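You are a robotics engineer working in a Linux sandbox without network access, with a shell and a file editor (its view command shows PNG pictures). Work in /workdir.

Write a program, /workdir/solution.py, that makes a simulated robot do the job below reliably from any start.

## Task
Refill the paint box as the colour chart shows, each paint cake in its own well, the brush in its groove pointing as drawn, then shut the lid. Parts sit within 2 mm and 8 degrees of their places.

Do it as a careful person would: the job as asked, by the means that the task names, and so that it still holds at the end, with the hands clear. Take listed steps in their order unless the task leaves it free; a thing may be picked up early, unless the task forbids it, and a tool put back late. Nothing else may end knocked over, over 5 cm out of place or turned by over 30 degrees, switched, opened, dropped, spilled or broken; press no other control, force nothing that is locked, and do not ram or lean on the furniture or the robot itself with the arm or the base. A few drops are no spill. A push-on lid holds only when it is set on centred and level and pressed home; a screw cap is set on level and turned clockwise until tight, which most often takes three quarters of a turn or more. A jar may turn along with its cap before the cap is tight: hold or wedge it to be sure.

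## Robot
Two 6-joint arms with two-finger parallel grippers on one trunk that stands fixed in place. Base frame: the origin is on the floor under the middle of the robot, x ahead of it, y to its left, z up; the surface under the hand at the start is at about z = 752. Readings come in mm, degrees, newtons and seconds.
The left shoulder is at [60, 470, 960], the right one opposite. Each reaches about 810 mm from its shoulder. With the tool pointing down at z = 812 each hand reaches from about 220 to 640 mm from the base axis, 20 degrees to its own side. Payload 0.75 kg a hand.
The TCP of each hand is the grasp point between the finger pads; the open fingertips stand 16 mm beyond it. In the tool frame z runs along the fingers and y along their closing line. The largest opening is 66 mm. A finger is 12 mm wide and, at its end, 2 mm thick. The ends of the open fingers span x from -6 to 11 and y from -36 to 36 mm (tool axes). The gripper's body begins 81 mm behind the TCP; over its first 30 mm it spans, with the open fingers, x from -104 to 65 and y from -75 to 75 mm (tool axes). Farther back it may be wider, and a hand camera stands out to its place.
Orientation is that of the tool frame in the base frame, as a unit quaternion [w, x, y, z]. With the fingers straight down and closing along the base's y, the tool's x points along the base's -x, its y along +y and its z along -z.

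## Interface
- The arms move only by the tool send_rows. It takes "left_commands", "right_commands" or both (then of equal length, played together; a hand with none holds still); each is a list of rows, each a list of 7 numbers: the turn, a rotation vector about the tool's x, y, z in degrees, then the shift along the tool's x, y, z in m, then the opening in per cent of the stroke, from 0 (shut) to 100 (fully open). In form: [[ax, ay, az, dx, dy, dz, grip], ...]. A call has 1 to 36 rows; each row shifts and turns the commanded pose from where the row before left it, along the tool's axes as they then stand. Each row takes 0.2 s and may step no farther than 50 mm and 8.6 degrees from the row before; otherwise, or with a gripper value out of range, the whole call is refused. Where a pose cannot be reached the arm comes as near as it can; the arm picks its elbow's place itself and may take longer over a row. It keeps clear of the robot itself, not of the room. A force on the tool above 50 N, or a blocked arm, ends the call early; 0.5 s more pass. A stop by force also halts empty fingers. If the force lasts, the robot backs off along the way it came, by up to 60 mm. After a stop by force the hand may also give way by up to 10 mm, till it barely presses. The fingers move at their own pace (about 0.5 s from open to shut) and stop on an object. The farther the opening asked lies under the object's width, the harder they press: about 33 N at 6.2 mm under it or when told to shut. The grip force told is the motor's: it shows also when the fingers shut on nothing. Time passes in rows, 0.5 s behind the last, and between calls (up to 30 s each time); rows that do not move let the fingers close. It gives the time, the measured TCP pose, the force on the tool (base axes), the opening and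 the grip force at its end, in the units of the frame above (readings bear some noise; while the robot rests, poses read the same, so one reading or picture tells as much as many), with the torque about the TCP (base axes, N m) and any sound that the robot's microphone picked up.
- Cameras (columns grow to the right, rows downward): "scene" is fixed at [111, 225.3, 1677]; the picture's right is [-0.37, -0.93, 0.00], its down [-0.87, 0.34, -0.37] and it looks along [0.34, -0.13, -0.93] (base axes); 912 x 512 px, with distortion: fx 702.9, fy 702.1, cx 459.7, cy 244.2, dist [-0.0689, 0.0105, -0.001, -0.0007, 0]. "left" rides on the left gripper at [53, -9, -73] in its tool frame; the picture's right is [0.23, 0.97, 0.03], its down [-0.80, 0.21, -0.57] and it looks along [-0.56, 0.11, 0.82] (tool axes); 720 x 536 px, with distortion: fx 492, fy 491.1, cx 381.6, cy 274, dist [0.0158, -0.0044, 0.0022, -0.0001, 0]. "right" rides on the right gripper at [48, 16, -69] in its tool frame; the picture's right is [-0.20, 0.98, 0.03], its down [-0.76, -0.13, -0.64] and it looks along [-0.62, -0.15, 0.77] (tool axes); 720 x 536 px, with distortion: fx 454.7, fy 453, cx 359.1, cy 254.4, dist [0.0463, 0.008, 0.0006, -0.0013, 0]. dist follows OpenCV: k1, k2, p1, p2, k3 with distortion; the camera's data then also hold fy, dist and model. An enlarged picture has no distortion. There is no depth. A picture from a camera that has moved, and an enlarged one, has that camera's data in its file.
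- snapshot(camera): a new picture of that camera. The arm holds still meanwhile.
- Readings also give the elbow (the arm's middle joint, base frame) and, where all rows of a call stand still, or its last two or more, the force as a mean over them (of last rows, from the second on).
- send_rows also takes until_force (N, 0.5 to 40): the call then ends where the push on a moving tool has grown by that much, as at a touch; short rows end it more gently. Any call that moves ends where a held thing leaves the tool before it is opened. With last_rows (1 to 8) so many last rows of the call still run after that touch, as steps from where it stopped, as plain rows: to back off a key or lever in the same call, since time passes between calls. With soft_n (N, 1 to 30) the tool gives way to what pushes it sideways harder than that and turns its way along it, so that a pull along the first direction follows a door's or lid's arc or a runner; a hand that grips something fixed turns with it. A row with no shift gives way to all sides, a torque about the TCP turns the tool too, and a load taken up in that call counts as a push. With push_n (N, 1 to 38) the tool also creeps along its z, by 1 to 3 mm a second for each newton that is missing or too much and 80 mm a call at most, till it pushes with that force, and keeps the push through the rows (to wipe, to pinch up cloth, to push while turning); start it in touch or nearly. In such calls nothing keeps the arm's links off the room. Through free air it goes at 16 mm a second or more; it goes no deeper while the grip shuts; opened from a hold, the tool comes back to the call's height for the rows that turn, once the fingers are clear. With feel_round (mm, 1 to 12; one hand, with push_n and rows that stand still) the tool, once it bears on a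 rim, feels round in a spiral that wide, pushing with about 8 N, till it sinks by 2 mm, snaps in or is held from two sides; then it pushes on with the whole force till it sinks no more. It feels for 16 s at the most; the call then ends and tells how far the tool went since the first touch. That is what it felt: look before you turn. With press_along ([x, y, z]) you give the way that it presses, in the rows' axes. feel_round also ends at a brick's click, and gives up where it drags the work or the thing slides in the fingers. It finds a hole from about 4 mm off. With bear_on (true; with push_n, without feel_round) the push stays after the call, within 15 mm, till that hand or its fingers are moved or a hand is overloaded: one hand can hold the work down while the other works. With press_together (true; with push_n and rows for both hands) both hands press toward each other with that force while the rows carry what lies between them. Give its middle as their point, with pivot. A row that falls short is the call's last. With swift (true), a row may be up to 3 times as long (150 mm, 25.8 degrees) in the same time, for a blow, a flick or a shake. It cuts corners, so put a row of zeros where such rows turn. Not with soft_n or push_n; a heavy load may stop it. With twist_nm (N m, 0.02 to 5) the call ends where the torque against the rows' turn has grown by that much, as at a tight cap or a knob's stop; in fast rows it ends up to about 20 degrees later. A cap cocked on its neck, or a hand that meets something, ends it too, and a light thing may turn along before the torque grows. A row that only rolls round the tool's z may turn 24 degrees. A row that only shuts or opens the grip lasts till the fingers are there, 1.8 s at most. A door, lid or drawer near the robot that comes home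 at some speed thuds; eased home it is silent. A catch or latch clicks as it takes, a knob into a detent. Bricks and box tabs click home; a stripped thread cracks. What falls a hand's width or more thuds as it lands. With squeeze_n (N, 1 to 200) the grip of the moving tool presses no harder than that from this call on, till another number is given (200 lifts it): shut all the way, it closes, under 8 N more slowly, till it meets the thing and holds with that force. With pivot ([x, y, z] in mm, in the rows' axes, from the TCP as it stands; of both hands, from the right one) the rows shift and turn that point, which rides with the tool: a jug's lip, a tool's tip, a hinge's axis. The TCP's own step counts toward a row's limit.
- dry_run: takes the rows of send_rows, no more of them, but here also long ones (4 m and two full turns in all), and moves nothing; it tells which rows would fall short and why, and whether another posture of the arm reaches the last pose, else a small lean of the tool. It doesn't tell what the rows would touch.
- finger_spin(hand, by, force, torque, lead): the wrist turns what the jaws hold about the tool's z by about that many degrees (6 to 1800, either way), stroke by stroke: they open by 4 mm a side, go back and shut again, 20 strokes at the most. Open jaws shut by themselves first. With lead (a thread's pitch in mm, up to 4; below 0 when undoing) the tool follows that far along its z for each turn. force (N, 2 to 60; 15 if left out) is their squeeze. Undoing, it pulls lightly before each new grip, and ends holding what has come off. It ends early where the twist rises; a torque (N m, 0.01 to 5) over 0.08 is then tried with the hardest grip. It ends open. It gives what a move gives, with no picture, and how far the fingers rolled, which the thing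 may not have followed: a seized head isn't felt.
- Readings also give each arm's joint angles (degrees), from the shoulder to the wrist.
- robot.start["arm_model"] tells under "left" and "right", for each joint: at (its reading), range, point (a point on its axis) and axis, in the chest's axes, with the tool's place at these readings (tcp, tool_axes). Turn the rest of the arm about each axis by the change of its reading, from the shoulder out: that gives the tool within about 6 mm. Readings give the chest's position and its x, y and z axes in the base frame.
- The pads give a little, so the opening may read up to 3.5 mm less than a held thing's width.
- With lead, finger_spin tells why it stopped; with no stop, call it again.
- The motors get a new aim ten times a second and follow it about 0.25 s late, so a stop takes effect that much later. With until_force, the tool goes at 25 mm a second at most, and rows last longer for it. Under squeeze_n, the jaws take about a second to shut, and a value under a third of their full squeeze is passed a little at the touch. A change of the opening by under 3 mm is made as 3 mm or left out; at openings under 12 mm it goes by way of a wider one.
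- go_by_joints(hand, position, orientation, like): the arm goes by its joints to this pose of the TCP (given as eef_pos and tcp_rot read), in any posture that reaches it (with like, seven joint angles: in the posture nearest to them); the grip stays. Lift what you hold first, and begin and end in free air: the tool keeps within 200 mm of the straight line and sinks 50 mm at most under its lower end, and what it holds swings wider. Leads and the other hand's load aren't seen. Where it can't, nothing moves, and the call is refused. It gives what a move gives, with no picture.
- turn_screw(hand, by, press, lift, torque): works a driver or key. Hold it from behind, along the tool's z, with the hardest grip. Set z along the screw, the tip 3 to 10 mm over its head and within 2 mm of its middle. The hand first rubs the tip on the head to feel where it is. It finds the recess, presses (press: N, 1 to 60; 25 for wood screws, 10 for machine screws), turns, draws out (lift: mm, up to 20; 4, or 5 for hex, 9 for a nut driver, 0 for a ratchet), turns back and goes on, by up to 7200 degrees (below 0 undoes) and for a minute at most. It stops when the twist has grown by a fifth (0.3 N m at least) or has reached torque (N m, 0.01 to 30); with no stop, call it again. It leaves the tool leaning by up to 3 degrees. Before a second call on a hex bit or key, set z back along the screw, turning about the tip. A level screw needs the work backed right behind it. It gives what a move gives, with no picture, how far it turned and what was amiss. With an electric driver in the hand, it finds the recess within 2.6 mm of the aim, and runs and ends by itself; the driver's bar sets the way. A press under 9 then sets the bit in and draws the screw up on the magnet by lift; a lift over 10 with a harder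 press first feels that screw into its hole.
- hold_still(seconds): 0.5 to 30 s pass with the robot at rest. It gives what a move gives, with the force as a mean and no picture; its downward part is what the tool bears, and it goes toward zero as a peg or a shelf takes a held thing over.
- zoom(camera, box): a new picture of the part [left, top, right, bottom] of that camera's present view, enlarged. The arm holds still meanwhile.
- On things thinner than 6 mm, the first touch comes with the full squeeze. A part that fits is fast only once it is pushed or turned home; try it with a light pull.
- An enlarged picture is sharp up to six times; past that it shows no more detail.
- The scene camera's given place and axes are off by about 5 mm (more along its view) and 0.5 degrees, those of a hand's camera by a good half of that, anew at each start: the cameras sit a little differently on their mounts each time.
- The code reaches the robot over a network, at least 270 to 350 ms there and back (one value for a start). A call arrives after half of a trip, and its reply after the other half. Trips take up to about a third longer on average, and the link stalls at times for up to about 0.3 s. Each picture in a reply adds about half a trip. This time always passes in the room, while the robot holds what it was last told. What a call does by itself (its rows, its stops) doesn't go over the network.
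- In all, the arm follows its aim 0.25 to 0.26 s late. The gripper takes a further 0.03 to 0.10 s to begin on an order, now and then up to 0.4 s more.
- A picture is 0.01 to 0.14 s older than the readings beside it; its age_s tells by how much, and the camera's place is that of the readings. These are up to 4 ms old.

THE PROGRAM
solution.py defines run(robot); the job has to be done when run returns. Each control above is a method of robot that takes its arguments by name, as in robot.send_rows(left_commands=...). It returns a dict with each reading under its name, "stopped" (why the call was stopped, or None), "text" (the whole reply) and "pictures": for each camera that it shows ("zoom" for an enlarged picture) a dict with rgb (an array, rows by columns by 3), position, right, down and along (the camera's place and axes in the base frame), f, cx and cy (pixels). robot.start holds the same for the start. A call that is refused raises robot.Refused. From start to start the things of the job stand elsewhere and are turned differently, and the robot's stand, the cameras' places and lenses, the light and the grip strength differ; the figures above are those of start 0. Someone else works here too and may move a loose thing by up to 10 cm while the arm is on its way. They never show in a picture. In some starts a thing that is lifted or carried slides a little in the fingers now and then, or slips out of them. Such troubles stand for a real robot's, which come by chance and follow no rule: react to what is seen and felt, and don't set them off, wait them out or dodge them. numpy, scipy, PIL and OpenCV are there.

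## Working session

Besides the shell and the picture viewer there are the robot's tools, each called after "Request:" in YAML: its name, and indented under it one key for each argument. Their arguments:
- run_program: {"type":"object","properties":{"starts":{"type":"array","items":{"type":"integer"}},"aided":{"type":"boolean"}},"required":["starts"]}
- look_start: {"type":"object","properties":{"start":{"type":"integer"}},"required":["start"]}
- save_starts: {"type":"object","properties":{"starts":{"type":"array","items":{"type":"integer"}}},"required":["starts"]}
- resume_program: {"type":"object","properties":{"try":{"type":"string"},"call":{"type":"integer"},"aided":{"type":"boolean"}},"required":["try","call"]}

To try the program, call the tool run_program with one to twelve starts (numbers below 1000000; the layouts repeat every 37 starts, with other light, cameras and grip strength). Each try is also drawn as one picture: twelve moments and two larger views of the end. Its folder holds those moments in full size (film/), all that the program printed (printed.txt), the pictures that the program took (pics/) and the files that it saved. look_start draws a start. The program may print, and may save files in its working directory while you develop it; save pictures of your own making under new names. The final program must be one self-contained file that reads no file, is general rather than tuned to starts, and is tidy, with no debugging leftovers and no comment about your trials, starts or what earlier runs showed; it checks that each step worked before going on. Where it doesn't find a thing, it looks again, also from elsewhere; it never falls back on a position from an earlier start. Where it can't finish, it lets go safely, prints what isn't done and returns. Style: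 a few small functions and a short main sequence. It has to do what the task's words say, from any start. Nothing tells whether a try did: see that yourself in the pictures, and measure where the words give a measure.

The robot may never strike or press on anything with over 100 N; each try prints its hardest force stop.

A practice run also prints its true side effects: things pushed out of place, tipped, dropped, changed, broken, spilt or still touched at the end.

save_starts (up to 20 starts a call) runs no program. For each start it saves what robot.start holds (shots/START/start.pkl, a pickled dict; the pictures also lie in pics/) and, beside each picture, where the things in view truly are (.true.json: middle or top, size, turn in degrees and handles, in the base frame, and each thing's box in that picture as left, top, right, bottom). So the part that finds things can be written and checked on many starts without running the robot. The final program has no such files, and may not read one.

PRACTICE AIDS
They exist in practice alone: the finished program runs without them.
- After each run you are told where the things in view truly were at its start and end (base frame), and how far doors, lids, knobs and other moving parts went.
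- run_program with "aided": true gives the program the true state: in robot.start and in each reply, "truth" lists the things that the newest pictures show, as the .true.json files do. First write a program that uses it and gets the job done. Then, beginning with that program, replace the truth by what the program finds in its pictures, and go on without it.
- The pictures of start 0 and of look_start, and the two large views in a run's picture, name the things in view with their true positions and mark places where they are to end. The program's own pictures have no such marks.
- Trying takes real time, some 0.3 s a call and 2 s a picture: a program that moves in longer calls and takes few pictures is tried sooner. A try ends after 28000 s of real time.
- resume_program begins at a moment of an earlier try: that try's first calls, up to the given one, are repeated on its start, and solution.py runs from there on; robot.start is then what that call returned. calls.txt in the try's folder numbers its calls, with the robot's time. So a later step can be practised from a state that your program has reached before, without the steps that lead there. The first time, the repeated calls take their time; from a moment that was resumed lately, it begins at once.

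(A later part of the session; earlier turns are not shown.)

Request:
run_program:
  starts: [378,379,381,382,394,399,401,404]

```text
start 378: the program ran to its end; ended at 1593 s after 775 calls; force stops 0; side effects: none; picture: runs/046_start378/film.png
truly, at the start (base frame, mm): watercolour paint box middle [442.0, 174.0, 753.0], turned -67.0 degrees; light green paint cake middle [388.0, -167.0, 747.0], turned 1.0 degrees; white paint cake middle [333.0, -107.0, 747.0], turned -168.0 degrees; dark green paint cake middle [401.0, -105.0, 747.0], turned -13.0 degrees; yellow paint cake middle [326.0, 9.0, 747.0], turned -11.0 degrees; ochre paint cake middle [483.0, -41.0, 747.0], turned 164.0 degrees; scarlet paint cake middle [434.0, -154.0, 747.0], turned -11.0 degrees; light brown paint cake middle [361.0, -9.0, 747.0], turned -162.0 degrees; crimson paint cake middle [448.0, 55.0, 747.0], turned 166.0 degrees; dark brown paint cake middle [389.0, -62.0, 747.0], turned -106.0 degrees; bright blue paint cake middle [323.0, -49.0, 747.0], turned 61.0 degrees; black paint cake middle [479.0, -147.0, 747.0], turned -60.0 degrees; dark blue paint cake middle [449.0, -77.0, 747.0], turned -73.0 degrees; pocket paintbrush middle [500.0, 284.0, 746.0], turned -30.0 degrees; paint box lid middle [372.0, 145.0, 800.0], turned to 122.0 degrees (shut 0.0, open 122.0); colour chart middle [624.0, 133.0, 879.0], turned -98.0 degrees
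truly, at the end (base frame, mm): watercolour paint box middle [444.0, 175.0, 753.0], turned -68.0 degrees; rinsing bowl middle [603.0, -450.0, 775.0], turned -64.0 degrees; paint box lid middle [447.0, 176.0, 766.0], turned to -0.0 degrees (shut 0.0, open 122.0); sponge middle [572.0, -265.0, 762.0]
truly, parts that move: paint box lid turns from 0 (shut) to 122 (open) degrees: 122 at the start, -0 to 122 on the way, -0 at the end
Trying again: paint cake 4 is not where it was

start 379: the program ran to its end; ended at 1841 s after 889 calls; force stops 0; side effects: none; picture: runs/046_start379/film.png
truly, at the start (base frame, mm): watercolour paint box middle [373.0, 112.0, 751.0], turned -39.0 degrees; light green paint cake middle [278.0, -164.0, 746.0], turned 93.0 degrees; white paint cake middle [326.0, -135.0, 746.0], turned 142.0 degrees; dark green paint cake middle [475.0, -153.0, 746.0], turned -84.0 degrees; yellow paint cake middle [351.0, -155.0, 746.0], turned -52.0 degrees; ochre paint cake middle [371.0, -114.0, 746.0], turned -113.0 degrees; scarlet paint cake middle [436.0, -225.0, 746.0], turned -143.0 degrees; light brown paint cake middle [304.0, -206.0, 746.0], turned 18.0 degrees; crimson paint cake middle [396.0, -29.0, 746.0], turned -150.0 degrees; dark brown paint cake middle [390.0, -175.0, 746.0], turned 4.0 degrees; bright blue paint cake middle [280.0, -45.0, 746.0], turned 118.0 degrees; black paint cake middle [347.0, -211.0, 746.0], turned -129.0 degrees; dark blue paint cake middle [315.0, -90.0, 746.0], turned -86.0 degrees; pocket paintbrush middle [319.0, 320.0, 745.0], turned -80.0 degrees; paint box lid middle [325.0, 53.0, 799.0], turned to 122.0 degrees (shut 0.0, open 122.0); colour chart middle [562.0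, 89.0, 878.0], turned -92.0 degrees
truly, at the end (base frame, mm): watercolour paint box middle [376.0, 111.0, 751.0], turned -39.0 degrees; rinsing bowl middle [578.0, -533.0, 773.0], turned -103.0 degrees; bauble card middle [595.0, 493.0, 743.0], turned -102.0 degrees; sponge middle [593.0, -325.0, 760.0]; plain gift card middle [601.0, 618.0, 743.0], turned -97.0 degrees; paint box lid middle [377.0, 113.0, 765.0], turned to -0.0 degrees (shut 0.0, open 122.0)
truly, parts that move: paint box lid turns from 0 (shut) to 122 (open) degrees: 122 at the start, -0 to 122 on the way, -0 at the end
Trying again: paint cake 5 is not where it was

start 381: the program ran to its end; ended at 1263 s after 671 calls; force stops 0; side effects: none; picture: runs/046_start381/film.png
truly, at the start (base frame, mm): watercolour paint box middle [371.0, 220.0, 763.0], turned 106.0 degrees; light green paint cake middle [492.0, -56.0, 757.0], turned -114.0 degrees; white paint cake middle [445.0, -104.0, 757.0], turned -24.0 degrees; dark green paint cake middle [380.0, 25.0, 757.0], turned -8.0 degrees; yellow paint cake middle [377.0, -52.0, 757.0], turned 110.0 degrees; ochre paint cake middle [330.0, 55.0, 757.0], turned -144.0 degrees; scarlet paint cake middle [459.0, 87.0, 757.0], turned 126.0 degrees; light brown paint cake middle [476.0, 44.0, 757.0], turned 94.0 degrees; crimson paint cake middle [345.0, -95.0, 757.0], turned 178.0 degrees; dark brown paint cake middle [452.0, -13.0, 757.0], turned 114.0 degrees; bright blue paint cake middle [414.0, -77.0, 757.0], turned 37.0 degrees; black paint cake middle [383.0, 109.0, 757.0], turned 79.0 degrees; dark blue paint cake middle [421.0, 41.0, 757.0], turned -25.0 degrees; pocket paintbrush middle [375.0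, 368.0, 756.0], turned -149.0 degrees; paint box lid middle [447.0, 243.0, 813.0], turned to 122.0 degrees (shut 0.0, open 122.0); colour chart middle [582.0, 254.0, 888.0], turned -84.0 degrees
truly, at the end (base frame, mm): watercolour paint box middle [372.0, 219.0, 763.0], turned 106.0 degrees; paint box lid middle [370.0, 219.0, 777.0], turned to -0.0 degrees (shut 0.0, open 122.0); colour chart middle [582.0, 254.0, 888.0], turned -84.0 degrees; felt pen middle [609.0, 503.0, 760.0], turned -86.0 degrees; pencil middle [611.0, 538.0, 758.0], turned -5.0 degrees; bauble card middle [560.0, 647.0, 754.0], turned -72.0 degrees; felt pen cap middle [656.0, 506.0, 761.0], turned -86.0 degrees
truly, parts that move: paint box lid turns from 0 (shut) to 122 (open) degrees: 122 at the start, -0 to 122 on the way, -0 at the end

start 382: the program ran to its end; ended at 2227 s after 1059 calls; force stops 0; side effects: none; picture: runs/046_start382/film.png
truly, at the start (base frame, mm): watercolour paint box middle [483.0, 65.0, 758.0], turned 43.0 degrees; light green paint cake middle [546.0, -97.0, 753.0], turned 169.0 degrees; white paint cake middle [374.0, -227.0, 753.0], turned -145.0 degrees; dark green paint cake middle [410.0, -114.0, 753.0], turned -62.0 degrees; yellow paint cake middle [434.0, -147.0, 753.0], turned 89.0 degrees; ochre paint cake middle [496.0, -73.0, 753.0], turned 121.0 degrees; scarlet paint cake middle [531.0, -129.0, 753.0], turned 73.0 degrees; light brown paint cake middle [425.0, -24.0, 753.0], turned -21.0 degrees; crimson paint cake middle [475.0, -263.0, 753.0], turned 85.0 degrees; dark brown paint cake middle [511.0, -280.0, 753.0], turned -4.0 degrees; bright blue paint cake middle [376.0, -174.0, 753.0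], turned -158.0 degrees; black paint cake middle [511.0, -220.0, 753.0], turned 48.0 degrees; dark blue paint cake middle [482.0, -118.0, 753.0], turned 175.0 degrees; pocket paintbrush middle [461.0, 221.0, 752.0], turned 60.0 degrees; rinsing bowl middle [571.0, -514.0, 781.0], turned -63.0 degrees; sponge middle [636.0, -379.0, 767.0]
truly, at the end (base frame, mm): watercolour paint box middle [498.0, 41.0, 758.0], turned 43.0 degrees; light green paint cake middle [552.0, -85.0, 753.0], turned 168.0 degrees; white paint cake middle [547.0, 60.0, 760.0], turned 43.0 degrees; dark green paint cake middle [511.0, 69.0, 760.0], turned -136.0 degrees; yellow paint cake middle [533.0, 47.0, 760.0], turned 43.0 degrees; ochre paint cake middle [497.0, 57.0, 760.0], turned 43.0 degrees; scarlet paint cake middle [519.0, 34.0, 760.0], turned -136.0 degrees; light brown paint cake middle [483.0, 44.0, 760.0], turned 43.0 degrees; crimson paint cake middle [504.0, 20.0, 760.0], turned 44.0 degrees; dark brown paint cake middle [469.0, 30.0, 760.0], turned -137.0 degrees; bright blue paint cake middle [491.0, 8.0, 760.0], turned 43.0 degrees; black paint cake middle [455.0, 17.0, 760.0], turned 43.0 degrees; dark blue paint cake middle [476.0, -6.0, 760.0], turned -136.0 degrees; pocket paintbrush middle [476.0, 66.0, 763.0], turned 45.0 degrees; rinsing bowl middle [571.0, -514.0, 781.0], turned -63.0 degrees; sponge middle [636.0, -379.0, 767.0]
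truly, parts that move: paint box lid turns from 0 (shut) to 122 (open) degrees: 122 at the start, 122 to 122 on the way, 122 at the end
Trying again: paint cake 7 was not gripped
Not done: the lid stays open without paint cake 7

start 394: the program ran to its end; ended at 1751 s after 907 calls; force stops 0; side effects: none; picture: runs/046_start394/film.png
truly, at the start (base frame, mm): watercolour paint box middle [418.0, 104.0, 758.0], turned -19.0 degrees; light green paint cake middle [357.0, -224.0, 753.0], turned -135.0 degrees; white paint cake middle [473.0, -60.0, 753.0], turned 59.0 degrees; dark green paint cake middle [417.0, -186.0, 753.0], turned 173.0 degrees; yellow paint cake middle [452.0, -20.0, 753.0], turned -170.0 degrees; ochre paint cake middle [519.0, -127.0, 753.0], turned -83.0 degrees; scarlet paint cake middle [489.0, -26.0, 753.0], turned 137.0 degrees; light brown paint cake middle [383.0, -140.0, 753.0], turned -167.0 degrees; crimson paint cake middle [355.0, -75.0, 753.0], turned 24.0 degrees; dark brown paint cake middle [457.0, -121.0, 753.0], turned -165.0 degrees; bright blue paint cake middle [334.0, 7.0, 753.0], turned -167.0 degrees; black paint cake middle [434.0, -78.0, 753.0], turned 160.0 degrees; dark blue paint cake middle [392.0, -39.0, 753.0], turned 170.0 degrees; pocket paintbrush middle [430.0, 268.0, 752.0], turned -57.0 degrees; paint box lid middle [394.0, 35.0, 803.0], turned to 122.0 degrees (shut 0.0, open 122.0); colour chart middle [606.0, 139.0, 885.0], turned -87.0 degrees
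truly, at the end (base frame, mm): watercolour paint box middle [422.0, 100.0, 758.0], turned -18.0 degrees; plain gift card middle [550.0, 656.0, 750.0], turned -47.0 degrees; bauble card middle [616.0, 535.0, 750.0], turned -83.0 degrees; rinsing bowl middle [647.0, -470.0, 778.0], turned -59.0 degrees; felt pen middle [648.0, 386.0, 757.0], turned -90.0 degrees; pencil middle [667.0, 417.0, 754.0], turned 6.0 degrees; sponge middle [626.0, -296.0, 767.0]
truly, parts that move: paint box lid turns from 0 (shut) to 122 (open) degrees: 122 at the start, -0 to 122 on the way, -0 at the end
Trying again: paint cake 8 was not gripped

start 399: the program ran to its end; ended at 1348 s after 668 calls; force stops 0; side effects: none; picture: runs/046_start399/film.png
truly, at the start (base frame, mm): watercolour paint box middle [426.0, 271.0, 752.0], turned -168.0 degrees; light green paint cake middle [487.0, 59.0, 747.0], turned 93.0 degrees; white paint cake middle [534.0, 164.0, 747.0], turned 29.0 degrees; dark green paint cake middle [504.0, 138.0, 747.0], turned 34.0 degrees; yellow paint cake middle [526.0, -69.0, 747.0], turned 178.0 degrees; ochre paint cake middle [520.0, 21.0, 747.0], turned 110.0 degrees; scarlet paint cake middle [399.0, 84.0, 747.0], turned -180.0 degrees; light brown paint cake middle [539.0, 75.0, 747.0], turned 81.0 degrees; crimson paint cake middle [576.0, 14.0, 747.0], turned 167.0 degrees; dark brown paint cake middle [442.0, 76.0, 747.0], turned -175.0 degrees; bright blue paint cake middle [460.0, -36.0, 747.0], turned 177.0 degrees; black paint cake middle [608.0, -17.0, 747.0], turned 95.0 degrees; dark blue paint cake middle [463.0, 126.0, 747.0], turned 49.0 degrees; pocket paintbrush middle [408.0, 416.0, 746.0],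 turned -117.0 degrees; paint box lid middle [411.0, 344.0, 799.0], turned to 122.0 degrees (shut 0.0, open 122.0); colour chart middle [631.0, 320.0, 879.0], turned -79.0 degrees
truly, at the end (base frame, mm): watercolour paint box middle [425.0, 272.0, 752.0], turned -168.0 degrees; paint box lid middle [426.0, 270.0, 766.0], turned to -0.0 degrees (shut 0.0, open 122.0); colour chart middle [631.0, 320.0, 879.0], turned -79.0 degrees; felt pen middle [637.0, 571.0, 751.0], turned -81.0 degrees
truly, parts that move: paint box lid turns from 0 (shut) to 122 (open) degrees: 122 at the start, -0 to 122 on the way, -0 at the end

start 401: the program ran to its end; ended at 1889 s after 925 calls; force stops 0; side effects: none; picture: runs/046_start401/film.png
truly, at the start (base frame, mm): watercolour paint box middle [458.0, 267.0, 767.0], turned 173.0 degrees; light green paint cake middle [412.0, -82.0, 762.0], turned -70.0 degrees; white paint cake middle [570.0, -109.0, 762.0], turned 179.0 degrees; dark green paint cake middle [478.0, -144.0, 762.0], turned -92.0 degrees; yellow paint cake middle [484.0, 104.0, 762.0], turned 4.0 degrees; ochre paint cake middle [490.0, -41.0, 762.0], turned 47.0 degrees; scarlet paint cake middle [407.0, 66.0, 762.0], turned 147.0 degrees; light brown paint cake middle [537.0, 49.0, 762.0], turned 98.0 degrees; crimson paint cake middle [424.0, -131.0, 762.0], turned -113.0 degrees; dark brown paint cake middle [448.0, 31.0, 762.0], turned -8.0 degrees; bright blue paint cake middle [491.0, -90.0, 762.0], turned 77.0 degrees; black paint cake middle [534.0, -95.0, 762.0], turned -151.0 degrees; dark blue paint cake middle [564.0, -45.0, 762.0], turned 123.0 degrees; pocket paintbrush middle [471.0, 375.0, 760.0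], turned 179.0 degrees; paint box lid middle [468.0, 341.0, 814.0], turned to 122.0 degrees (shut 0.0, open 122.0); colour chart middle [672.0, 198.0, 893.0], turned -89.0 degrees
truly, at the end (base frame, mm): watercolour paint box middle [464.0, 250.0, 767.0], turned 173.0 degrees; paint box lid middle [464.0, 247.0, 780.0], turned to -0.0 degrees (shut 0.0, open 122.0)
truly, parts that move: paint box lid turns from 0 (shut) to 122 (open) degrees: 122 at the start, -0 to 122 on the way, -0 at the end
Trying again: the brush was not gripped
Trying again: the brush was not gripped
Trying again: the brush was not gripped
Trying again: the brush was not gripped
Trying again: the brush was not gripped
Trying again: the brush was not gripped

start 404: the program ran to its end; ended at 82 s after 37 calls; force stops 0; side effects: none; picture: runs/046_start404/film.png
truly, at the start (base frame, mm): watercolour paint box middle [363.0, 312.0, 761.0], turned 89.0 degrees; light green paint cake middle [391.0, 100.0, 756.0], turned 55.0 degrees; white paint cake middle [379.0, 177.0, 756.0], turned -98.0 degrees; dark green paint cake middle [435.0, 189.0, 756.0], turned 19.0 degrees; yellow paint cake middle [365.0, 9.0, 756.0], turned -124.0 degrees; ochre paint cake middle [463.0, 101.0, 756.0], turned 74.0 degrees; scarlet paint cake middle [287.0, 163.0, 756.0], turned 111.0 degrees; light brown paint cake middle [402.0, -33.0, 756.0], turned 171.0 degrees; crimson paint cake middle [415.0, 40.0, 756.0], turned -161.0 degrees; dark brown paint cake middle [503.0, 71.0, 756.0], turned -52.0 degrees; bright blue paint cake middle [350.0, 142.0, 756.0], turned 94.0 degrees; black paint cake middle [358.0, -56.0, 756.0], turned -30.0 degrees; dark blue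 paint cake middle [305.0, 75.0, 756.0], turned -135.0 degrees; pocket paintbrush middle [253.0, 472.0, 755.0], turned 138.0 degrees; paint box lid middle [436.0, 311.0, 808.0], turned to 122.0 degrees (shut 0.0, open 122.0); colour chart middle [538.0, 339.0, 888.0], turned -80.0 degrees
truly, at the end (base frame, mm): watercolour paint box middle [363.0, 312.0, 761.0], turned 89.0 degrees; light green paint cake middle [391.0, 100.0, 756.0], turned 55.0 degrees; white paint cake middle [379.0, 177.0, 756.0], turned -98.0 degrees; dark green paint cake middle [435.0, 189.0, 756.0], turned 19.0 degrees; yellow paint cake middle [365.0, 9.0, 756.0], turned -124.0 degrees; ochre paint cake middle [463.0, 101.0, 756.0], turned 74.0 degrees; scarlet paint cake middle [287.0, 163.0, 756.0], turned 111.0 degrees; light brown paint cake middle [402.0, -33.0, 756.0], turned 171.0 degrees; crimson paint cake middle [415.0, 40.0, 756.0], turned -161.0 degrees; dark brown paint cake middle [503.0, 71.0, 756.0], turned -52.0 degrees; bright blue paint cake middle [350.0, 142.0, 756.0], turned 94.0 degrees; black paint cake middle [358.0, -56.0, 756.0], turned -30.0 degrees; dark blue paint cake middle [305.0, 75.0, 756.0], turned -135.0 degrees; pocket paintbrush middle [253.0, 472.0, 755.0], turned 138.0 degrees; paint box lid middle [436.0, 311.0, 808.0], turned to 122.0 degrees (shut 0.0, open 122.0); colour chart middle [538.0, 339.0, 888.0], turned -80.0 degrees
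truly, parts that move: paint box lid turns from 0 (shut) to 122 (open) degrees: 122 at the start, 122 to 122 on the way, 122 at the end
Not done: the colour chart could not be read
```

Request:
save_starts:
  starts: [378,379,381,382,394,399,401,404]

```text
shots/378: start.pkl, pics/000_scene.true.json, pics/000_right.true.json, pics/000_left.true.json
shots/379: start.pkl, pics/000_scene.true.json, pics/000_right.true.json, pics/000_left.true.json
shots/381: start.pkl, pics/000_scene.true.json, pics/000_right.true.json, pics/000_left.true.json
shots/382: start.pkl, pics/000_scene.true.json, pics/000_right.true.json, pics/000_left.true.json
shots/394: start.pkl, pics/000_scene.true.json, pics/000_right.true.json, pics/000_left.true.json
shots/399: start.pkl, pics/000_scene.true.json, pics/000_right.true.json, pics/000_left.true.json
shots/401: start.pkl, pics/000_scene.true.json, pics/000_right.true.json, pics/000_left.true.json
shots/404: start.pkl, pics/000_scene.true.json, pics/000_right.true.json, pics/000_left.true.json
```

```bash
cd /workdir && cat src/look.py dev/off.py
```

```text
from plan import *

# ---------------------------------------------------------------- looking round

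# Safe places to look for the chart from: x, y, z, then how far the hand is turned and tipped forward (degrees).
LOOKOUTS = {"left": [(260, 400, 1020, -25, 15), (280, 200, 1040, -25, 12), (260, 90, 1030, 15, 14),
                     (250, 520, 1000, -45, 22), (250, 280, 1080, 5, 5), (260, 0, 1020, -10, 18)],
            "right": [(290, -220, 1000, 35, 22), (290, 30, 1030, 40, 16), (250, -60, 1050, 15, 12),
                      (330, 0, 1040, 65, 22), (250, -350, 1000, 45, 25), (250, 50, 1020, 0, 18)]}


def find_chart(scene, arm):
    """Look for the chart until this arm has seen it well."""
    pictures, fits = [], []
    for x, y, z, yaw, tip in LOOKOUTS[arm.side]:
        travel(scene, arm, shift(x, y, z) @ turn(Z * rad(yaw)) @ turn(-Y * rad(tip)) @ DOWN)
        pictures.append(arm.look())
        fits.append(search_chart(pictures[-1]))
        chart, matched, missed = max(fits, key=lambda fit: fit[1] - 2 * fit[2])
        if len(fits) >= 3 and matched - 2 * missed > 0.45:
            break
    if matched - missed < 0.25:
        raise Trouble("the colour chart was not found")
    if scene.chart is None:
        scene.chart = chart
    calibrate_mount(arm, pictures)
    return pictures


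def chart_sightings(scene, pictures, search):
    sightings = []
    for picture in pictures:
        fits = [picture.fit(scene.chart, CHART_EDGES, (14, 8, 4, 2))] + ([search_chart(picture)] if search else [])
        pose, matched, missed = max(fits, key=lambda fit: fit[1] - fit[2])
        if matched > 0.25 and missed < 0.3 * matched:
            sightings.append(("chart", picture, inv(picture.pose) @ pose, matched))
    return sightings


def scan(scene, arm, spots):
    """Pictures of spots on the table, given along the chart's foot and away from the robot."""
    pictures = []
    for spot in spots:
        target = apply(levelled(scene.chart), (*spot, -CHART_HEIGHT))
        way = scene.chart[:3, 3] + 150 * X - target
        yaws = np.degrees(np.arctan2(way[1], way[0])) + np.array([-30, 0, 30])
        pose = viewpoint(scene, arm, target, 370, [p.tool for p in scene.pictures + pictures if p.arm is arm], yaws)
        if pose is not None:
            travel(scene, arm, pose)
            pictures.append(arm.look())
    return pictures


def survey(scene):
    """Find chart and box, and calibrate both arms on them."""
    left, right = scene.arms
    scene.busy = right
    scene.pictures = find_chart(scene, left) + find_chart(scene, right)
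    scene.calibrate(chart_sightings(scene, scene.pictures, True))
    scene.pictures += scan(scene, right, [(140, -120), (140, -250), (320, -120), (320, -250)])
    scene.pictures += scan(scene, left, [(-260, -130), (-260, -250), (-60, -130), (140, -120), (140, -250), (-60, -240)])
    for arm in scene.arms:
        calibrate_mount(arm, [p for p in scene.pictures if p.arm is arm])
    sightings = chart_sightings(scene, scene.pictures, True)
    scene.calibrate(sightings)
    brush_direction = read_chart(scene, sightings)
    scene.table = scene.chart[2, 3] - CHART_HEIGHT
    anywhere = shift(420, 170, scene.table + TRAY_HEIGHT)
    fits = [search_box(scene, picture, anywhere, (560, 700), range(0, 360, 10)) for picture in scene.pictures]
    _, scene.box, _, _ = max(fits, key=lambda fit: fit[2] - fit[0])
    earlier = []
    for distance in (280, 240, 200, 180):
        pose = viewpoint(scene, left, scene.box[:3, 3], distance, earlier)
        if pose is not None:
            travel(scene, left, pose)
            earlier.append(pose)
            scene.pictures.append(left.look())
    sightings = chart_sightings(scene, scene.pictures, False)
    for picture in scene.pictures:
        _, pose, matched, missed = search_box(scene, picture, levelled(scene.box), (230, 170), [0])
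        if matched > 0.4 and missed < 0.7 * matched:
            sightings.append(("box", picture, inv(picture.pose) @ pose, matched))
    scene.calibrate(sightings)
    note("survey", scene.scale)
    scene.table, scene.home = scene.box[2, 3] - TRAY_HEIGHT * scene.scale, scene.box[:2, 3]
    scene.parts = [Cake(scene, well) for well in range(12)] + [Brush(scene, brush_direction)]


def nearest_arm(scene, point):
    return min(scene.arms, key=lambda arm: norm(arm.shoulder - point) - 120 * (arm is scene.busy))


def follow_box(scene, picture):
    """Bring the box's pose up to date; returns whether the picture shows it."""
    box, matched, missed = picture.fit(scene.box, WELL_EDGES * scene.scale, (4, 2, 1, 0.6), (1, 1, 5, 20, 20, 20))
    unlike = box_mismatch(scene, picture, box)
    note("  box", error_of(inv(scene.box) @ box), matched, missed, unlike)
    if matched < 0.1 or missed > 0.7 * matched or (unlike > 0.2 and missed > 0.3 * matched):
        unlike, box, matched, missed = search_box(scene, picture, levelled(scene.box), (400, 360), range(-40, 41, 8))
        note("  BOX SEARCH", error_of(inv(scene.box) @ box), matched, missed, unlike)
        if matched < 0.25 or missed > 0.7 * matched or unlike > 0.2:
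            return False
    if norm((box - scene.box)[:2, 3]) > 45:
        scene.home = box[:2, 3]
    scene.box = box
    return True


def find_box(scene, arm):
    earlier = []
    for distance in (260, 340, 340, 400):
        pose = viewpoint(scene, arm, scene.box[:3, 3], distance, earlier, slant=40)
        if pose is not None:
            travel(scene, arm, pose)
            earlier.append(pose)
            if follow_box(scene, arm.look()):
                return
    raise Trouble("the paint box was not found")


def find_lid(scene, arm):
    """Bring the box's pose up to date by the outline of its lowered lid; returns whether that shows."""
    earlier = []
    for distance in (260, 320):
        pose = viewpoint(scene, arm, scene.box[:3, 3], distance, earlier, slant=25)
        if pose is not None:
            travel(scene, arm, pose)
            earlier.append(pose)
            picture, lid, edges = arm.look(), scene.lid_frame(0), LID_EDGES * scene.scale
            found = picture.slide(lid, edges[::2], grid([0], [0], rad(range(-12, 13, 4)), *[range(-60, 61, 4)] * 2, [0]), gap=3)
            found, matched, missed = picture.fit(found, edges, (5, 3, 2), (3, 1, 5, 10, 10, 2), signed=False, tolerance=2.5)
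            note("  lid", error_of(inv(lid) @ found), matched, missed)
            show("lid", picture, (found, edges), scene=scene)
            if matched > 0.4 and missed < 0.4 * matched and not follow_box(scene, picture):
                scene.box = levelled(found @ inv(lid) @ scene.box)
                scene.box[2, 3] = scene.table + TRAY_HEIGHT * scene.scale
                return True
    return False


def close_up(scene, place, pictures):
    """A picture of a place from near and above: one of these if there is one, else a new one, which joins them."""
    for picture in pictures[::-1]:
        sight = picture.pose[:3, 3] - place[:3, 3]
        in_view = np.isfinite(picture.colours(place, grid((-25, 0, 25), (-25, 0, 25), [0]))).all()
        line = place[:3, 3] + np.linspace(0, sight, 40)
        if in_view and norm(sight) < 300 and unit(sight)[2] > 0.9 and clearance(scene.lid_blocks(), line) > 15:
            return picture
    for slant, arm in itertools.product((14, 28, 45), [nearest_arm(scene, place[:3, 3])] + scene.arms):
        pose = viewpoint(scene, arm, place[:3, 3], 230, [], slant=slant)
        if pose is not None:
            travel(scene, arm, pose)
            pictures.append(arm.look())
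            return pictures[-1]
    return None


def likely_places(scene, parts, pictures):
    """Places that look like a part of this kind: on the table in front of the chart, or near where one was last."""
    kind, ground = parts[0], shift(z=scene.table + parts[0].size[2] / 2 - scene.chart[2, 3]) @ levelled(scene.chart)
    last = [part.last_seen for part in parts if part.pose is None and part.last_seen is not None]
    for score, place in spot(scene, pictures, ground @ shift(30, -160), (1100, 370), kind.scores, kind.angles, 120):
        depth = (inv(ground) @ place)[1, 3]
        if score > 0.05 and depth > TABLE_EDGE and (depth < -35 or any(norm(place[:2, 3] - seen[:2]) < 115 for seen in last)):
            yield place


def looks_right(parts, picture, pose):
    """Whether a pose holds an even patch of colour that stands out, suits one of the parts and is the right way round."""
    kind = parts[0]
    unlike = [min(mismatch(part, colour_of(kind, picture, pose @ turn(Z * flip))) for part in parts) for flip in (0, np.pi)]
    note("candidate", pose[:3, 3], stands_out(kind, picture, pose), patchiness(kind, picture, pose), *unlike)
    return stands_out(kind, picture, pose) - 2 * patchiness(kind, picture, pose) > 0.08 and unlike[0] < min(0.6, unlike[1] + 0.04)


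def find_parts(scene, parts, pictures):
    """Find those of some parts of one kind whose places are unknown, and tell by their colours which is which."""
    kind, doubts = parts[0], 0
    found = [(part.pose, part.looks) for part in parts if part.pose is not None]
    taken = [body(part, part.pose) for part in scene.loose()]
    for place in likely_places(scene, parts, pictures):
        wanted = len(found) < len(parts) and doubts < 14 and clearance(taken, place[:3, 3]) > 4
        picture = close_up(scene, place, pictures) if wanted else None
        if picture is not None:
            pose, matched, _ = search_part(scene, kind, picture, place)
            note("matched", matched)
            if matched > 0.3 and clearance(taken, pose[:3, 3]) > 2 and looks_right(parts, picture, pose):
                found.append((pose, colour_of(kind, picture, pose)))
                taken.append(body(kind, pose))
            else:
                doubts += 1
    if found:
        for part in parts:
            part.pose = None
        for row, column in zip(*linear_sum_assignment([[mismatch(part, colour) ** 2 for part in parts] for _, colour in found])):
            parts[column].pose, parts[column].looks = found[row]
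            note("found", parts[column].name, found[row][0][:3, 3], mismatch(parts[column], found[row][1]))


def search(scene, parts):
    """Look for the missing ones of some parts of one kind: round where they were last, then all over the table."""
    ground = levelled(scene.chart)
    near = [apply(inv(ground), part.last_seen)[:2] for part in parts if part.pose is None and part.last_seen is not None]
    for spots in ([np.clip(spot + (side, 0), (-300, -250), (330, -130)) for spot in near for side in (-50, 50)],
                  grid((330, 190, 50, -90, -230), (-120, -250))):
        pictures = []
        for spot in spots if any(part.pose is None for part in parts) else []:
            pictures += scan(scene, nearest_arm(scene, apply(ground, (*spot, 0))), [spot])
        if pictures:
            find_parts(scene, parts, pictures)
from h import *
import json,look,plan
def shots(run):
    fs=sorted(glob.glob(f'/workdir/runs/{run}/pics/*.json'),key=lambda f:int(os.path.basename(f).split('_')[0]))
    return [f for f in fs if 'true' not in f]
def data(f): return dict(json.load(open(f)),rgb=cv2.imread(f[:-4]+'png')[...,::-1].copy())
def side(f): return f[:-5].split('_')[-1]
def num(f): return int(os.path.basename(f).split('_')[0])
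class Fake:
    class Refused(Exception): pass
    def __init__(s,run):
        fs=shots(run);s.start=pickle.load(open('/workdir/shots/%s/start.pkl'%run.split('start')[1],'rb'));s.start['pictures']={side(f):data(f) for f in fs if num(f)==0}
        s.files=[f for f in fs if num(f)];s.k=0
    def snapshot(s,camera):
        f=s.files[s.k];s.k+=1;assert side(f)==camera,(f,camera);return dict(pictures={camera:data(f)})
def fake_travel(scene,arm,goal): scene.busy=arm;arm.joints=arm.solve(goal)-arm.offset
look.travel=fake_travel
def surveyed(run):
    F=Fake(run);sc=Scene(F);survey(sc);return F,sc
def pic(sc,f): return Picture(sc.arms[side(f)=='right'],data(f))
```

```bash
cd /workdir && cat src/see.py
```

```text
from base import *

# ---------------------------------------------------------------- the things

# The box, at a well pitch of 20: x runs along the rows, y towards the hinge, z up from the tray.
WELLS = np.array([(20.0 * (column - 2.5), y) for y in (15.9, -15.9) for column in range(6)])
WELL = (13.38, 29.8)
TRAY_HEIGHT = 15.0
SHELL = ((-71.5, -50, -15), (71.5, 42, 3))
HINGE = np.array([0, 41.3, 2.3])
LID = [((-71, 0, -6), (71, 90.4, 2)), ((-13, 87, 0), (13, 91.5, 6))]
STAINS = np.array([(45, 43, 42), (42, 37, 7), (44, 32, 29), (38, 22, 25), (25, 26, 33), (11, 22, 33),
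                   (17, 31, 14), (11, 18, 16), (40, 37, 30), (40, 34, 32), (34, 33, 32), (28, 28, 29)]) / 100
WELL_EDGES = edges_of([side for well in WELLS for side in rectangle(*well, *WELL)], 2.5, 2.5)
LID_EDGES = edges_of(rectangle(0, 45.2, 142, 90.4, -5.7), 4, 6)
CAKE, CAKE_ROUNDING = np.array([11.55, 27.0, 7.4]), 1.0
# The brush: x points to its tip. Handle, ferrule and hairs as (from x, to x), with the radius at each end.
BRUSH = [((-40.85, 2.3), (-0.7, 2.65)), ((-0.7, 2.65), (28.2, 1.7)), ((28.2, 1.7), (36.0, 1.4))]
GROOVE, GROOVE_DEPTH = np.array([-0.6, -37.55]), 4.3
STEP = 1.5
# The chart: x to the right, y up the sheet, from its middle.
SWATCHES = np.array([(62.2 * (column - 2.5), y) for y in (44.9, -48.0) for column in range(6)])
SWATCH = (37.55, 66.4)
CHART_LEAN, CHART_HEIGHT, DRAWN_BRUSH, TABLE_EDGE = rad(60.4), 135.3, -122.5, -292
CHART_EDGES = np.r_[edges_of([side for swatch in SWATCHES for side in rectangle(*swatch, *SWATCH)], 7, 5),
                    edges_of(rectangle(0, -25, 387, 228)[1::2], 6, 12)]
FINGER_OUTLINE = np.array([[(14.97, 17.66, -20), (7.74, 1.96, 16)], [(7.74, -0.08, 16), (-2.1, -0.08, 16)],
                           [(-2.1, -0.08, 16), (-16.73, 3.96, -25)]])


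def contrast(image, sigma):
    """How much lighter or darker than its surroundings each pixel is, from -1 to 1; 0 where hidden."""
    return np.nan_to_num(np.clip(4 * ((image + 5) / (smooth(image, sigma) + 5) - 1), -1, 1))


def pattern(places, size, colours, extent, step, angle=0.0):
    """The contrast picture of coloured rectangles on white, within an extent, turned by an angle."""
    half = (abs(turn(Z * angle)[:2, :2]) @ extent / step / 2).astype(int)
    xy = np.dstack(np.meshgrid(*[np.arange(-h, h + 1) * step for h in half])) @ turn(Z * angle)[:2, :2]
    image = np.ones((*xy.shape[:2], 3), np.float32)
    for place, colour in zip(places, colours):
        image += np.clip((np.array(size) / 2 - abs(xy - place)) / step + 0.5, 0, 1).prod(2)[..., None] * (colour - 1)
    inside = (abs(xy) <= np.array(extent) / 2).all(2)
    image[~inside] = np.nan
    image = contrast(200 * image, 4)
    image[inside] -= image[inside].mean(0)
    return image / abs(image).sum()


def best_match(image, template, step):
    scores = cv2.matchTemplate(image, template, cv2.TM_CCORR)
    _, score, _, place = cv2.minMaxLoc(scores)
    return score, shift(*(place - (np.array(scores.shape[::-1]) - 1) / 2) * step)


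def search_chart(picture):
    """The chart's pose in a picture and how well it fits, with no guess to start from."""
    template = pattern(SWATCHES, SWATCH, np.full((12, 3), 0.3), (380, 176), 5)
    matches = []
    for distance, facing in grid(range(420, 800, 28), rad([-108, -90, -72])):
        plane = shift(distance, 160, 885) @ turn(Z * facing) @ turn(X * CHART_LEAN)
        score, place = best_match(contrast(picture.flat(plane, (950, 380), 5), 4), template, 5)
        matches.append((score, plane @ place))
    fits = [picture.fit(pose, CHART_EDGES, (12, 8, 4, 2)) for _, pose in sorted(matches, key=lambda m: -m[0])[:2]]
    pose = max(fits, key=lambda f: f[1])[0]
    fits += [picture.fit(pose @ shift(x=side * 62.2), CHART_EDGES, (4, 2)) for side in (-1, 1)]
    return max(fits, key=lambda f: f[1] - f[2])


def search_box(scene, picture, around, size, angles):
    """How well the wells' pattern shows near a pose; then the fitted pose and its shares of matched and missed edges."""
    step = 2.5 * scene.scale
    image = contrast(picture.flat(around, size, step), 4)
    _, place, angle = max(((*best_match(image, pattern(WELLS, WELL, scene.well_colours, (130, 72), 2.5, angle), step), angle)
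                           for angle in rad(angles)), key=lambda match: match[0])
    edges, freedom = WELL_EDGES * scene.scale, (2, 2, 10, 50, 50, 50)
    pose = picture.fit(around @ place @ turn(Z * angle), edges, (4, 3, 2), freedom)[0]
    alike = [pose @ shift(x * scene.scale) @ turn(Z * flip) for x, flip in grid((0, -20, 20), (0, np.pi))]
    pose = min(alike, key=lambda box: box_mismatch(scene, picture, box))
    return box_mismatch(scene, picture, pose), *picture.fit(pose, edges, (2, 1), freedom)


def well_colours(scene, picture, box):
    """The colour in each well as a share of the tray's white; NaN where hidden."""
    inside = np.c_[WELLS, np.full(12, -1.5)][:, None] + grid((-3, 0, 3), range(-9, 10, 3), [0])
    walls = picture.colours(box, grid(range(-60, 61, 20), range(-24, 25, 6), [0]) * scene.scale, 0.7)
    return np.median(picture.colours(box, inside * scene.scale), axis=1) / np.nanpercentile(walls, 70, axis=0)


def box_mismatch(scene, picture, box):
    difference = np.sqrt(well_colours(scene, picture, box)) - np.sqrt(scene.well_colours)
    return np.nan_to_num(np.nanmean(norm(difference - 0.6 * difference.mean(1, keepdims=True), axis=1)), nan=1)


def oddness(scene, picture, plane, size, step):
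    """How each spot's colour differs from the table round it, weighted, with the weight as a fourth channel.

    A change of shade counts less than one of hue, and glare has little weight.
    """
    flat, eye = picture.flat(plane, size, step), (inv(plane) @ picture.pose)[:3, 3]
    for block in [PLATFORM, scene.chart_block(), scene.shell_block(), scene.lid_blocks()[0]]:
        rays = apply(inv(plane), block.corners) - eye
        covered = eye[:2] + rays[:, :2] * eye[2] / np.clip(-rays[:, 2:], 5, eye[2])
        hull = cv2.convexHull((covered / step + np.array(flat.shape[1::-1]) / 2).round().astype(np.int32))
        cv2.polylines(cv2.fillConvexPoly(flat, hull, (np.nan,) * 3), [hull], True, (np.nan,) * 3, 3)
    filled = np.nan_to_num(np.where(np.isnan(flat), np.nanmedian(flat[::4, ::4], axis=(0, 1)), flat))
    table = np.float32(cv2.medianBlur(filled.astype(np.uint8), int(25 / step) * 2 + 1))
    ratio = np.log((flat + 20) / (table + 20))
    weight = np.maximum((table / picture.arm.white).mean(2, keepdims=True), 0.45) ** -6 * np.isfinite(flat[..., :1])
    return np.float32(np.dstack([weight * np.nan_to_num(ratio - 0.5 * ratio.mean(2, keepdims=True)), weight]))


def patch(middle, size, angle, half):
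    """A filter that takes the mean over a rectangle, given in a frame turned by an angle."""
    xy = np.dstack(np.meshgrid(*[np.arange(-half, half + 1) * STEP] * 2)) @ turn(Z * angle)[:2, :2]
    mask = np.clip((np.array(size) / 2 - abs(xy - middle)) / STEP + 0.5, 0, 1).prod(2)
    return np.float32(mask / mask.sum())


def cake_scores(odd, angle):
    """How much a cake's outline stands out where it does so least."""
    colour = unit(cv2.filter2D(odd, -1, patch((0, 0), (8, 23), angle, 9)))
    borders = [((2.5 * i, 6 * j), (11 * i, 6 * j), (4, 11)) for i in (-1, 1) for j in (-1, 1)]
    borders += [((0, 10 * j), (0, 19.5 * j), (8, 4)) for j in (-1, 1)]
    return np.min([(cv2.filter2D(odd, -1, patch(inner, size, angle, 15) - patch(outer, size, angle, 15)) * colour).sum(2)
                   for inner, outer, size in borders], axis=0)


def brush_scores(odd, angle):
    """How much a red handle and a golden ferrule stand out."""
    scores = []
    for x, length, hue in ((-21, 36, (0.8, -0.5, -0.3)), (13, 24, (0.45, 0.35, -0.8))):
        tint = odd @ np.float32(hue)
        sides = sum(patch((x, y), (length, 3), angle, 28) for y in (-7, 7)) / 2
        scores.append(cv2.filter2D(np.minimum(tint, 0.5), -1, patch((x, 0), (length, 3), angle, 28)) - cv2.filter2D(abs(tint), -1, sides))
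    return np.minimum(*scores) + 0.3 * sum(scores)


def spot(scene, pictures, plane, size, scorer, angles, count, radius=np.inf):
    """The places on a plane that look most like a thing, as (score, pose), the best first."""
    step = STEP * scene.scale
    total = sum(oddness(scene, picture, plane, size, step) for picture in pictures)
    odd = total[..., :3] / (total[..., 3:] + 1e-6)
    scores = np.array([scorer(odd, angle) for angle in angles])
    unrest = np.where(total[..., 3] > 0, np.minimum(norm(odd, axis=2), 0.12), 0.12)
    best, places = scores.max(0) * (cv2.blur(1 - unrest / 0.12, (29, 29), borderType=cv2.BORDER_CONSTANT) / 0.55), []
    offsets = np.dstack(np.meshgrid(*[(np.arange(n) - (n - 1) / 2) * step for n in best.shape[::-1]]))
    best[norm(offsets, axis=2) > radius] = -1
    for _ in range(count):
        _, score, _, (x, y) = cv2.minMaxLoc(best)
        places.append((score, plane @ shift(*offsets[y, x]) @ turn(Z * angles[scores[:, y, x].argmax()])))
        cv2.circle(best, (x, y), 9, -1, -1)
    return places


def tone(colour):
    """A colour, as a share of white, on a scale where like distances look alike."""
    logs = np.log(colour + 0.6 * colour.mean(-1, keepdims=True) + 0.1)
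    return logs - 0.7 * logs.mean(-1, keepdims=True)


class Cake:
    """A paint cake: x across it, y along it, z up. Its pose is None while its place is unknown."""

    angles, scores = rad(range(0, 180, 12)), staticmethod(cake_scores)
    ways_round, skews, leans = (0, 180), (0, -14, 14, -28, 28), (0,)
    handle, bare = 0.0, 3.4  # where along x it is held, and how much of it stays below the fingertips
    play, slack = np.array([0.55, 0.7, 1.5]), np.array([0.7, 1.4])
    face, shown = grid(np.linspace(-0.25, 0.25, 5), np.linspace(-0.3, 0.3, 7), [0.5]), staticmethod(copy.copy)

    def __init__(self, scene, well):
        self.name, self.well, self.colour = f"paint cake {well + 1}", well, 1.1 * scene.palette[well]
        self.size = CAKE * scene.scale
        self.grips = [(0, self.size[1]), (90, self.size[0])]
        self.seat = shift(*WELLS[well] * scene.scale, self.size[2] / 2)
        self.pose, self.last_seen, self.looks, self.done = None, None, None, False

    def edges(self, eye):
        """The edges of the rounded block that show from an eye in its own frame."""
        half, rows = self.size / 2 - CAKE_ROUNDING, []
        for axis, i, j in itertools.product(range(3), (-1, 1), (-1, 1)):
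            outward, way = np.roll([0, i, j], axis), np.eye(3)[axis]
            faces = (eye * outward > half).sum()
            if faces:
                bulge = outward if faces == 2 else np.cross(way, eye - half * outward)
                middle = half * outward + unit(bulge) * np.sign(bulge @ outward) * CAKE_ROUNDING
                rows.append(edges_of([(middle - half * way, middle + half * way)], 1.0 * faces, 0.7))
        return np.vstack(rows)


class Brush:
    """The brush: x points to its tip."""

    name, angles, scores = "the brush", rad(range(0, 360, 5)), staticmethod(brush_scores)
    ways_round, skews, leans = (0,), (0, -15, 15, -30, 30, -45, 45, -60, 60), (0, -6, 6, -12, 12)
    handle, bare = -6.0, 0.0
    play, slack = np.array([0.5, 0.7, 1.5]), np.array([0.45, 1.3])
    face, shown = grid(np.linspace(-0.4, -0.1, 7), [0], [0]), staticmethod(Picture.hues)
    colour = np.array([0.75, 0.2, 0.17])

    def __init__(self, scene, direction):
        self.scale, self.size = scene.scale, np.array([81, 5.3, 5.3]) * scene.scale
        self.grips = [(0, self.size[1]), (180, self.size[1])]
        self.seat = shift(*GROOVE * scene.scale, self.size[2] / 2) @ turn(Z * direction)
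        self.pose, self.last_seen, self.looks, self.done = None, None, None, False

    def edges(self, eye):
        side = unit(np.cross(X, eye))
        front = np.cross(side, X)
        flanks = [[X * x + sign * radius * side for x, radius in piece] for piece in BRUSH[:2] for sign in (-1, 1)]
        rings = [[X * x + radius * (0.93 * front + sign * 0.5 * side) for sign in (-1, 1)] for x, radius in BRUSH[1]]
        butt = X * BRUSH[0][0][0] + 1.7 * np.sign(eye[0] - BRUSH[0][0][0]) * front
        return np.r_[edges_of(flanks, 1.5, 2), edges_of(rings + [[butt - side, butt + side]], 0.3, 0)] * self.scale


def body(part, pose):
    return Block(pose, -part.size / 2, part.size / 2)


def outline(part, picture, pose):
    return part.edges((inv(pose) @ picture.pose)[:3, 3])


def colour_of(part, picture, pose):
    return np.nanmedian(picture.colours(pose, part.face * part.size), axis=0) / picture.arm.white


def patchiness(part, picture, pose):
    """How much the colour varies over a part's face."""
    logs = np.log(picture.colours(pose, part.face * part.size) / picture.arm.white + 0.12)
    return np.nanpercentile(norm(logs - np.nanmedian(logs, axis=0), axis=1), 80)


def mismatch(part, colour):
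    return np.nan_to_num(norm(tone(colour) - tone(part.colour)), nan=1)


def stands_out(part, picture, pose):
    """How much a part's colour differs from that of most of its surroundings."""
    around = picture.colours(pose, edges_of(rectangle(0, 0, *part.size[:2] + 10), 3, 0)[:, :3]) / picture.arm.white
    return np.nanpercentile(norm(np.log((around + 0.12) / (colour_of(part, picture, pose) + 0.12)), axis=1), 25)


def fit_part(part, picture, pose, span, depth=1.0):
    """A part that lies level within a span of a pose: its fitted pose and its shares of matched and missed edges."""
    picture, steps, turns = part.shown(picture), np.arange(-span, span + 0.1, 0.8), np.linspace(-4, 4, 5) / part.size.max()
    pose = picture.slide(pose, outline(part, picture, pose)[::2], grid([0], [0], turns, steps, steps, [0]))
    freedom = (0.01, 0.01, 5, 5, 5, depth)
    return picture.fit(pose, outline(part, picture, pose), (1.3, 1.0, 0.8, 0.6), freedom, signed=False, tolerance=1.0)


def search_part(scene, part, picture, near):
    """The best fit of a part of this kind within a few centimetres of a pose."""
    window = (part.size.max() + 90,) * 2
    places = spot(scene, [picture], levelled(near), window, part.scores, part.angles, 2, 25)
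    return max((fit_part(part, picture, pose, 11) for pose in [near] + [pose for _, pose in places]), key=lambda fit: fit[1])


def calibrate_mount(arm, pictures):
    """Place the hand camera by the outline of the open fingers against the pictures' mean."""
    sides = []
    for side in (1, -1):
        outline = (FINGER_OUTLINE + Y * pictures[0].width / 2) * [1, side, 1]
        sides += list(outline[:, ::side])
    mean = copy.copy(pictures[0])
    mean.rgb, mean.hidden = sum(np.float32(p.rgb) for p in pictures) / len(pictures), 0 * mean.hidden
    tool, matched, _ = mean.fit(mean.tool, edges_of(sides, 1.2, 1.2), (8, 6, 4, 2, 1, 0.6), (0.3, 0.3, 0.3, 4, 4, 4))
    if matched > 0.7:
        arm.mount = inv(tool) @ mean.pose
    for picture in pictures:
        picture.hide_fingers()


def read_chart(scene, sightings):
    """Take each camera's white and the twelve colours from the chart; returns the angle at which the brush is drawn."""
    swatches = np.c_[SWATCHES, np.zeros(12)][:, None] + grid((-10, 0, 10), range(-12, 25, 6), [0])
    ends = np.array([grid(np.arange(40, 101, 10) * side, [DRAWN_BRUSH], [0]) for side in (-1, 1)])
    whites, colours, redness = {arm: [] for arm in scene.arms}, [], []
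    for _, picture, view, _ in sightings:
        chart = picture.pose @ view
        white = np.nanmedian(picture.colours(chart, grid(np.arange(-2, 3) * 62.2, (-60, -40, 30, 60), [0])), axis=0)
        whites[picture.arm].append(white)
        colours.append(np.median(picture.colours(chart, swatches), axis=1) / white)
        redness.append(np.log(picture.colours(chart, ends) / white + 0.12) @ (1, -1, 0))
    for arm in scene.arms:
        arm.white = np.nanmedian(whites[arm], axis=0)
    scene.palette = np.nanmedian(colours, axis=0)
    left, right = (np.array(redness) > 0.6).sum((0, 2))
    if np.isnan(scene.palette).any() or left == right:
        raise Trouble("the colour chart could not be read")
    note("brush drawn", left, right)
    return np.pi if right > left else 0.0


class Scene:
    """What is known about the table and the things on it."""

    def __init__(self, robot):
        self.arms = [Arm(robot, "left"), Arm(robot, "right")]
        self.chart = self.box = self.home = self.table = None
        self.scale, self.lid = 1.0, rad(122)
        self.busy = self.palette = None
        self.parts = []
        self.well_colours = STAINS.copy()

    def clicks(self):
        return sum(arm.clicks for arm in self.arms)

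    def loose(self):
        return [part for part in self.parts if part.pose is not None and not part.done]

    def chart_block(self):
        return Block(self.chart, (-213, -158, -150), (213, 154, 3))

    def shell_block(self):
        return Block(self.box, *np.array(SHELL) * self.scale)

    def lid_frame(self, angle):
        """y runs from the hinge to the lid's free edge, z out of its inner face."""
        return self.box @ shift(*HINGE * self.scale) @ turn(X * (np.pi - angle))

    def lid_blocks(self):
        return [Block(self.lid_frame(self.lid), *np.array(limits) * self.scale) for limits in LID]

    def calibrate(self, sightings):
        """Fit the joint offsets, the poses of chart and box and the box's scale to all sightings of them."""
        corners = {"chart": grid((-150, 150), (-60, 60), [0]), "box": grid((-60, 60), (-40, 40), [0])}
        chart, box = levelled(self.chart), np.eye(4) if self.box is None else levelled(self.box)
        spread = np.r_[rad([1.5, 1.5, 1.5, 3, 3, 3] * 2), [0.3, 60, 60, 60] * 2, rad(0.2), 0.05]

        def misses(x):
            """Adopt these values, and tell how far the sightings then lie from the things."""
            self.arms[0].offset, self.arms[1].offset = x[:6], x[6:12]
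            self.chart = chart @ motion(np.r_[0, 0, x[12:16]]) @ turn(X * (CHART_LEAN + x[20]))
            poses, sizes = {"chart": self.chart, "box": box @ motion(np.r_[0, 0, x[16:20]])}, {"chart": 1, "box": 1 + x[21]}
            self.box, self.scale = None if self.box is None else poses["box"], sizes["box"]
            return np.concatenate([(apply(picture.pose, apply(view, corners[kind]) * sizes[kind])
                                    - apply(poses[kind], corners[kind] * sizes[kind])).ravel() * matched
                                   for kind, picture, view, matched in sightings])

        start = np.r_[self.arms[0].offset, self.arms[1].offset, np.zeros(10)]
        misses(robust_fit(misses, start, spread, (5, 3, 2, 1, 0.5, 0.5, 0.4, 0.4)))
```

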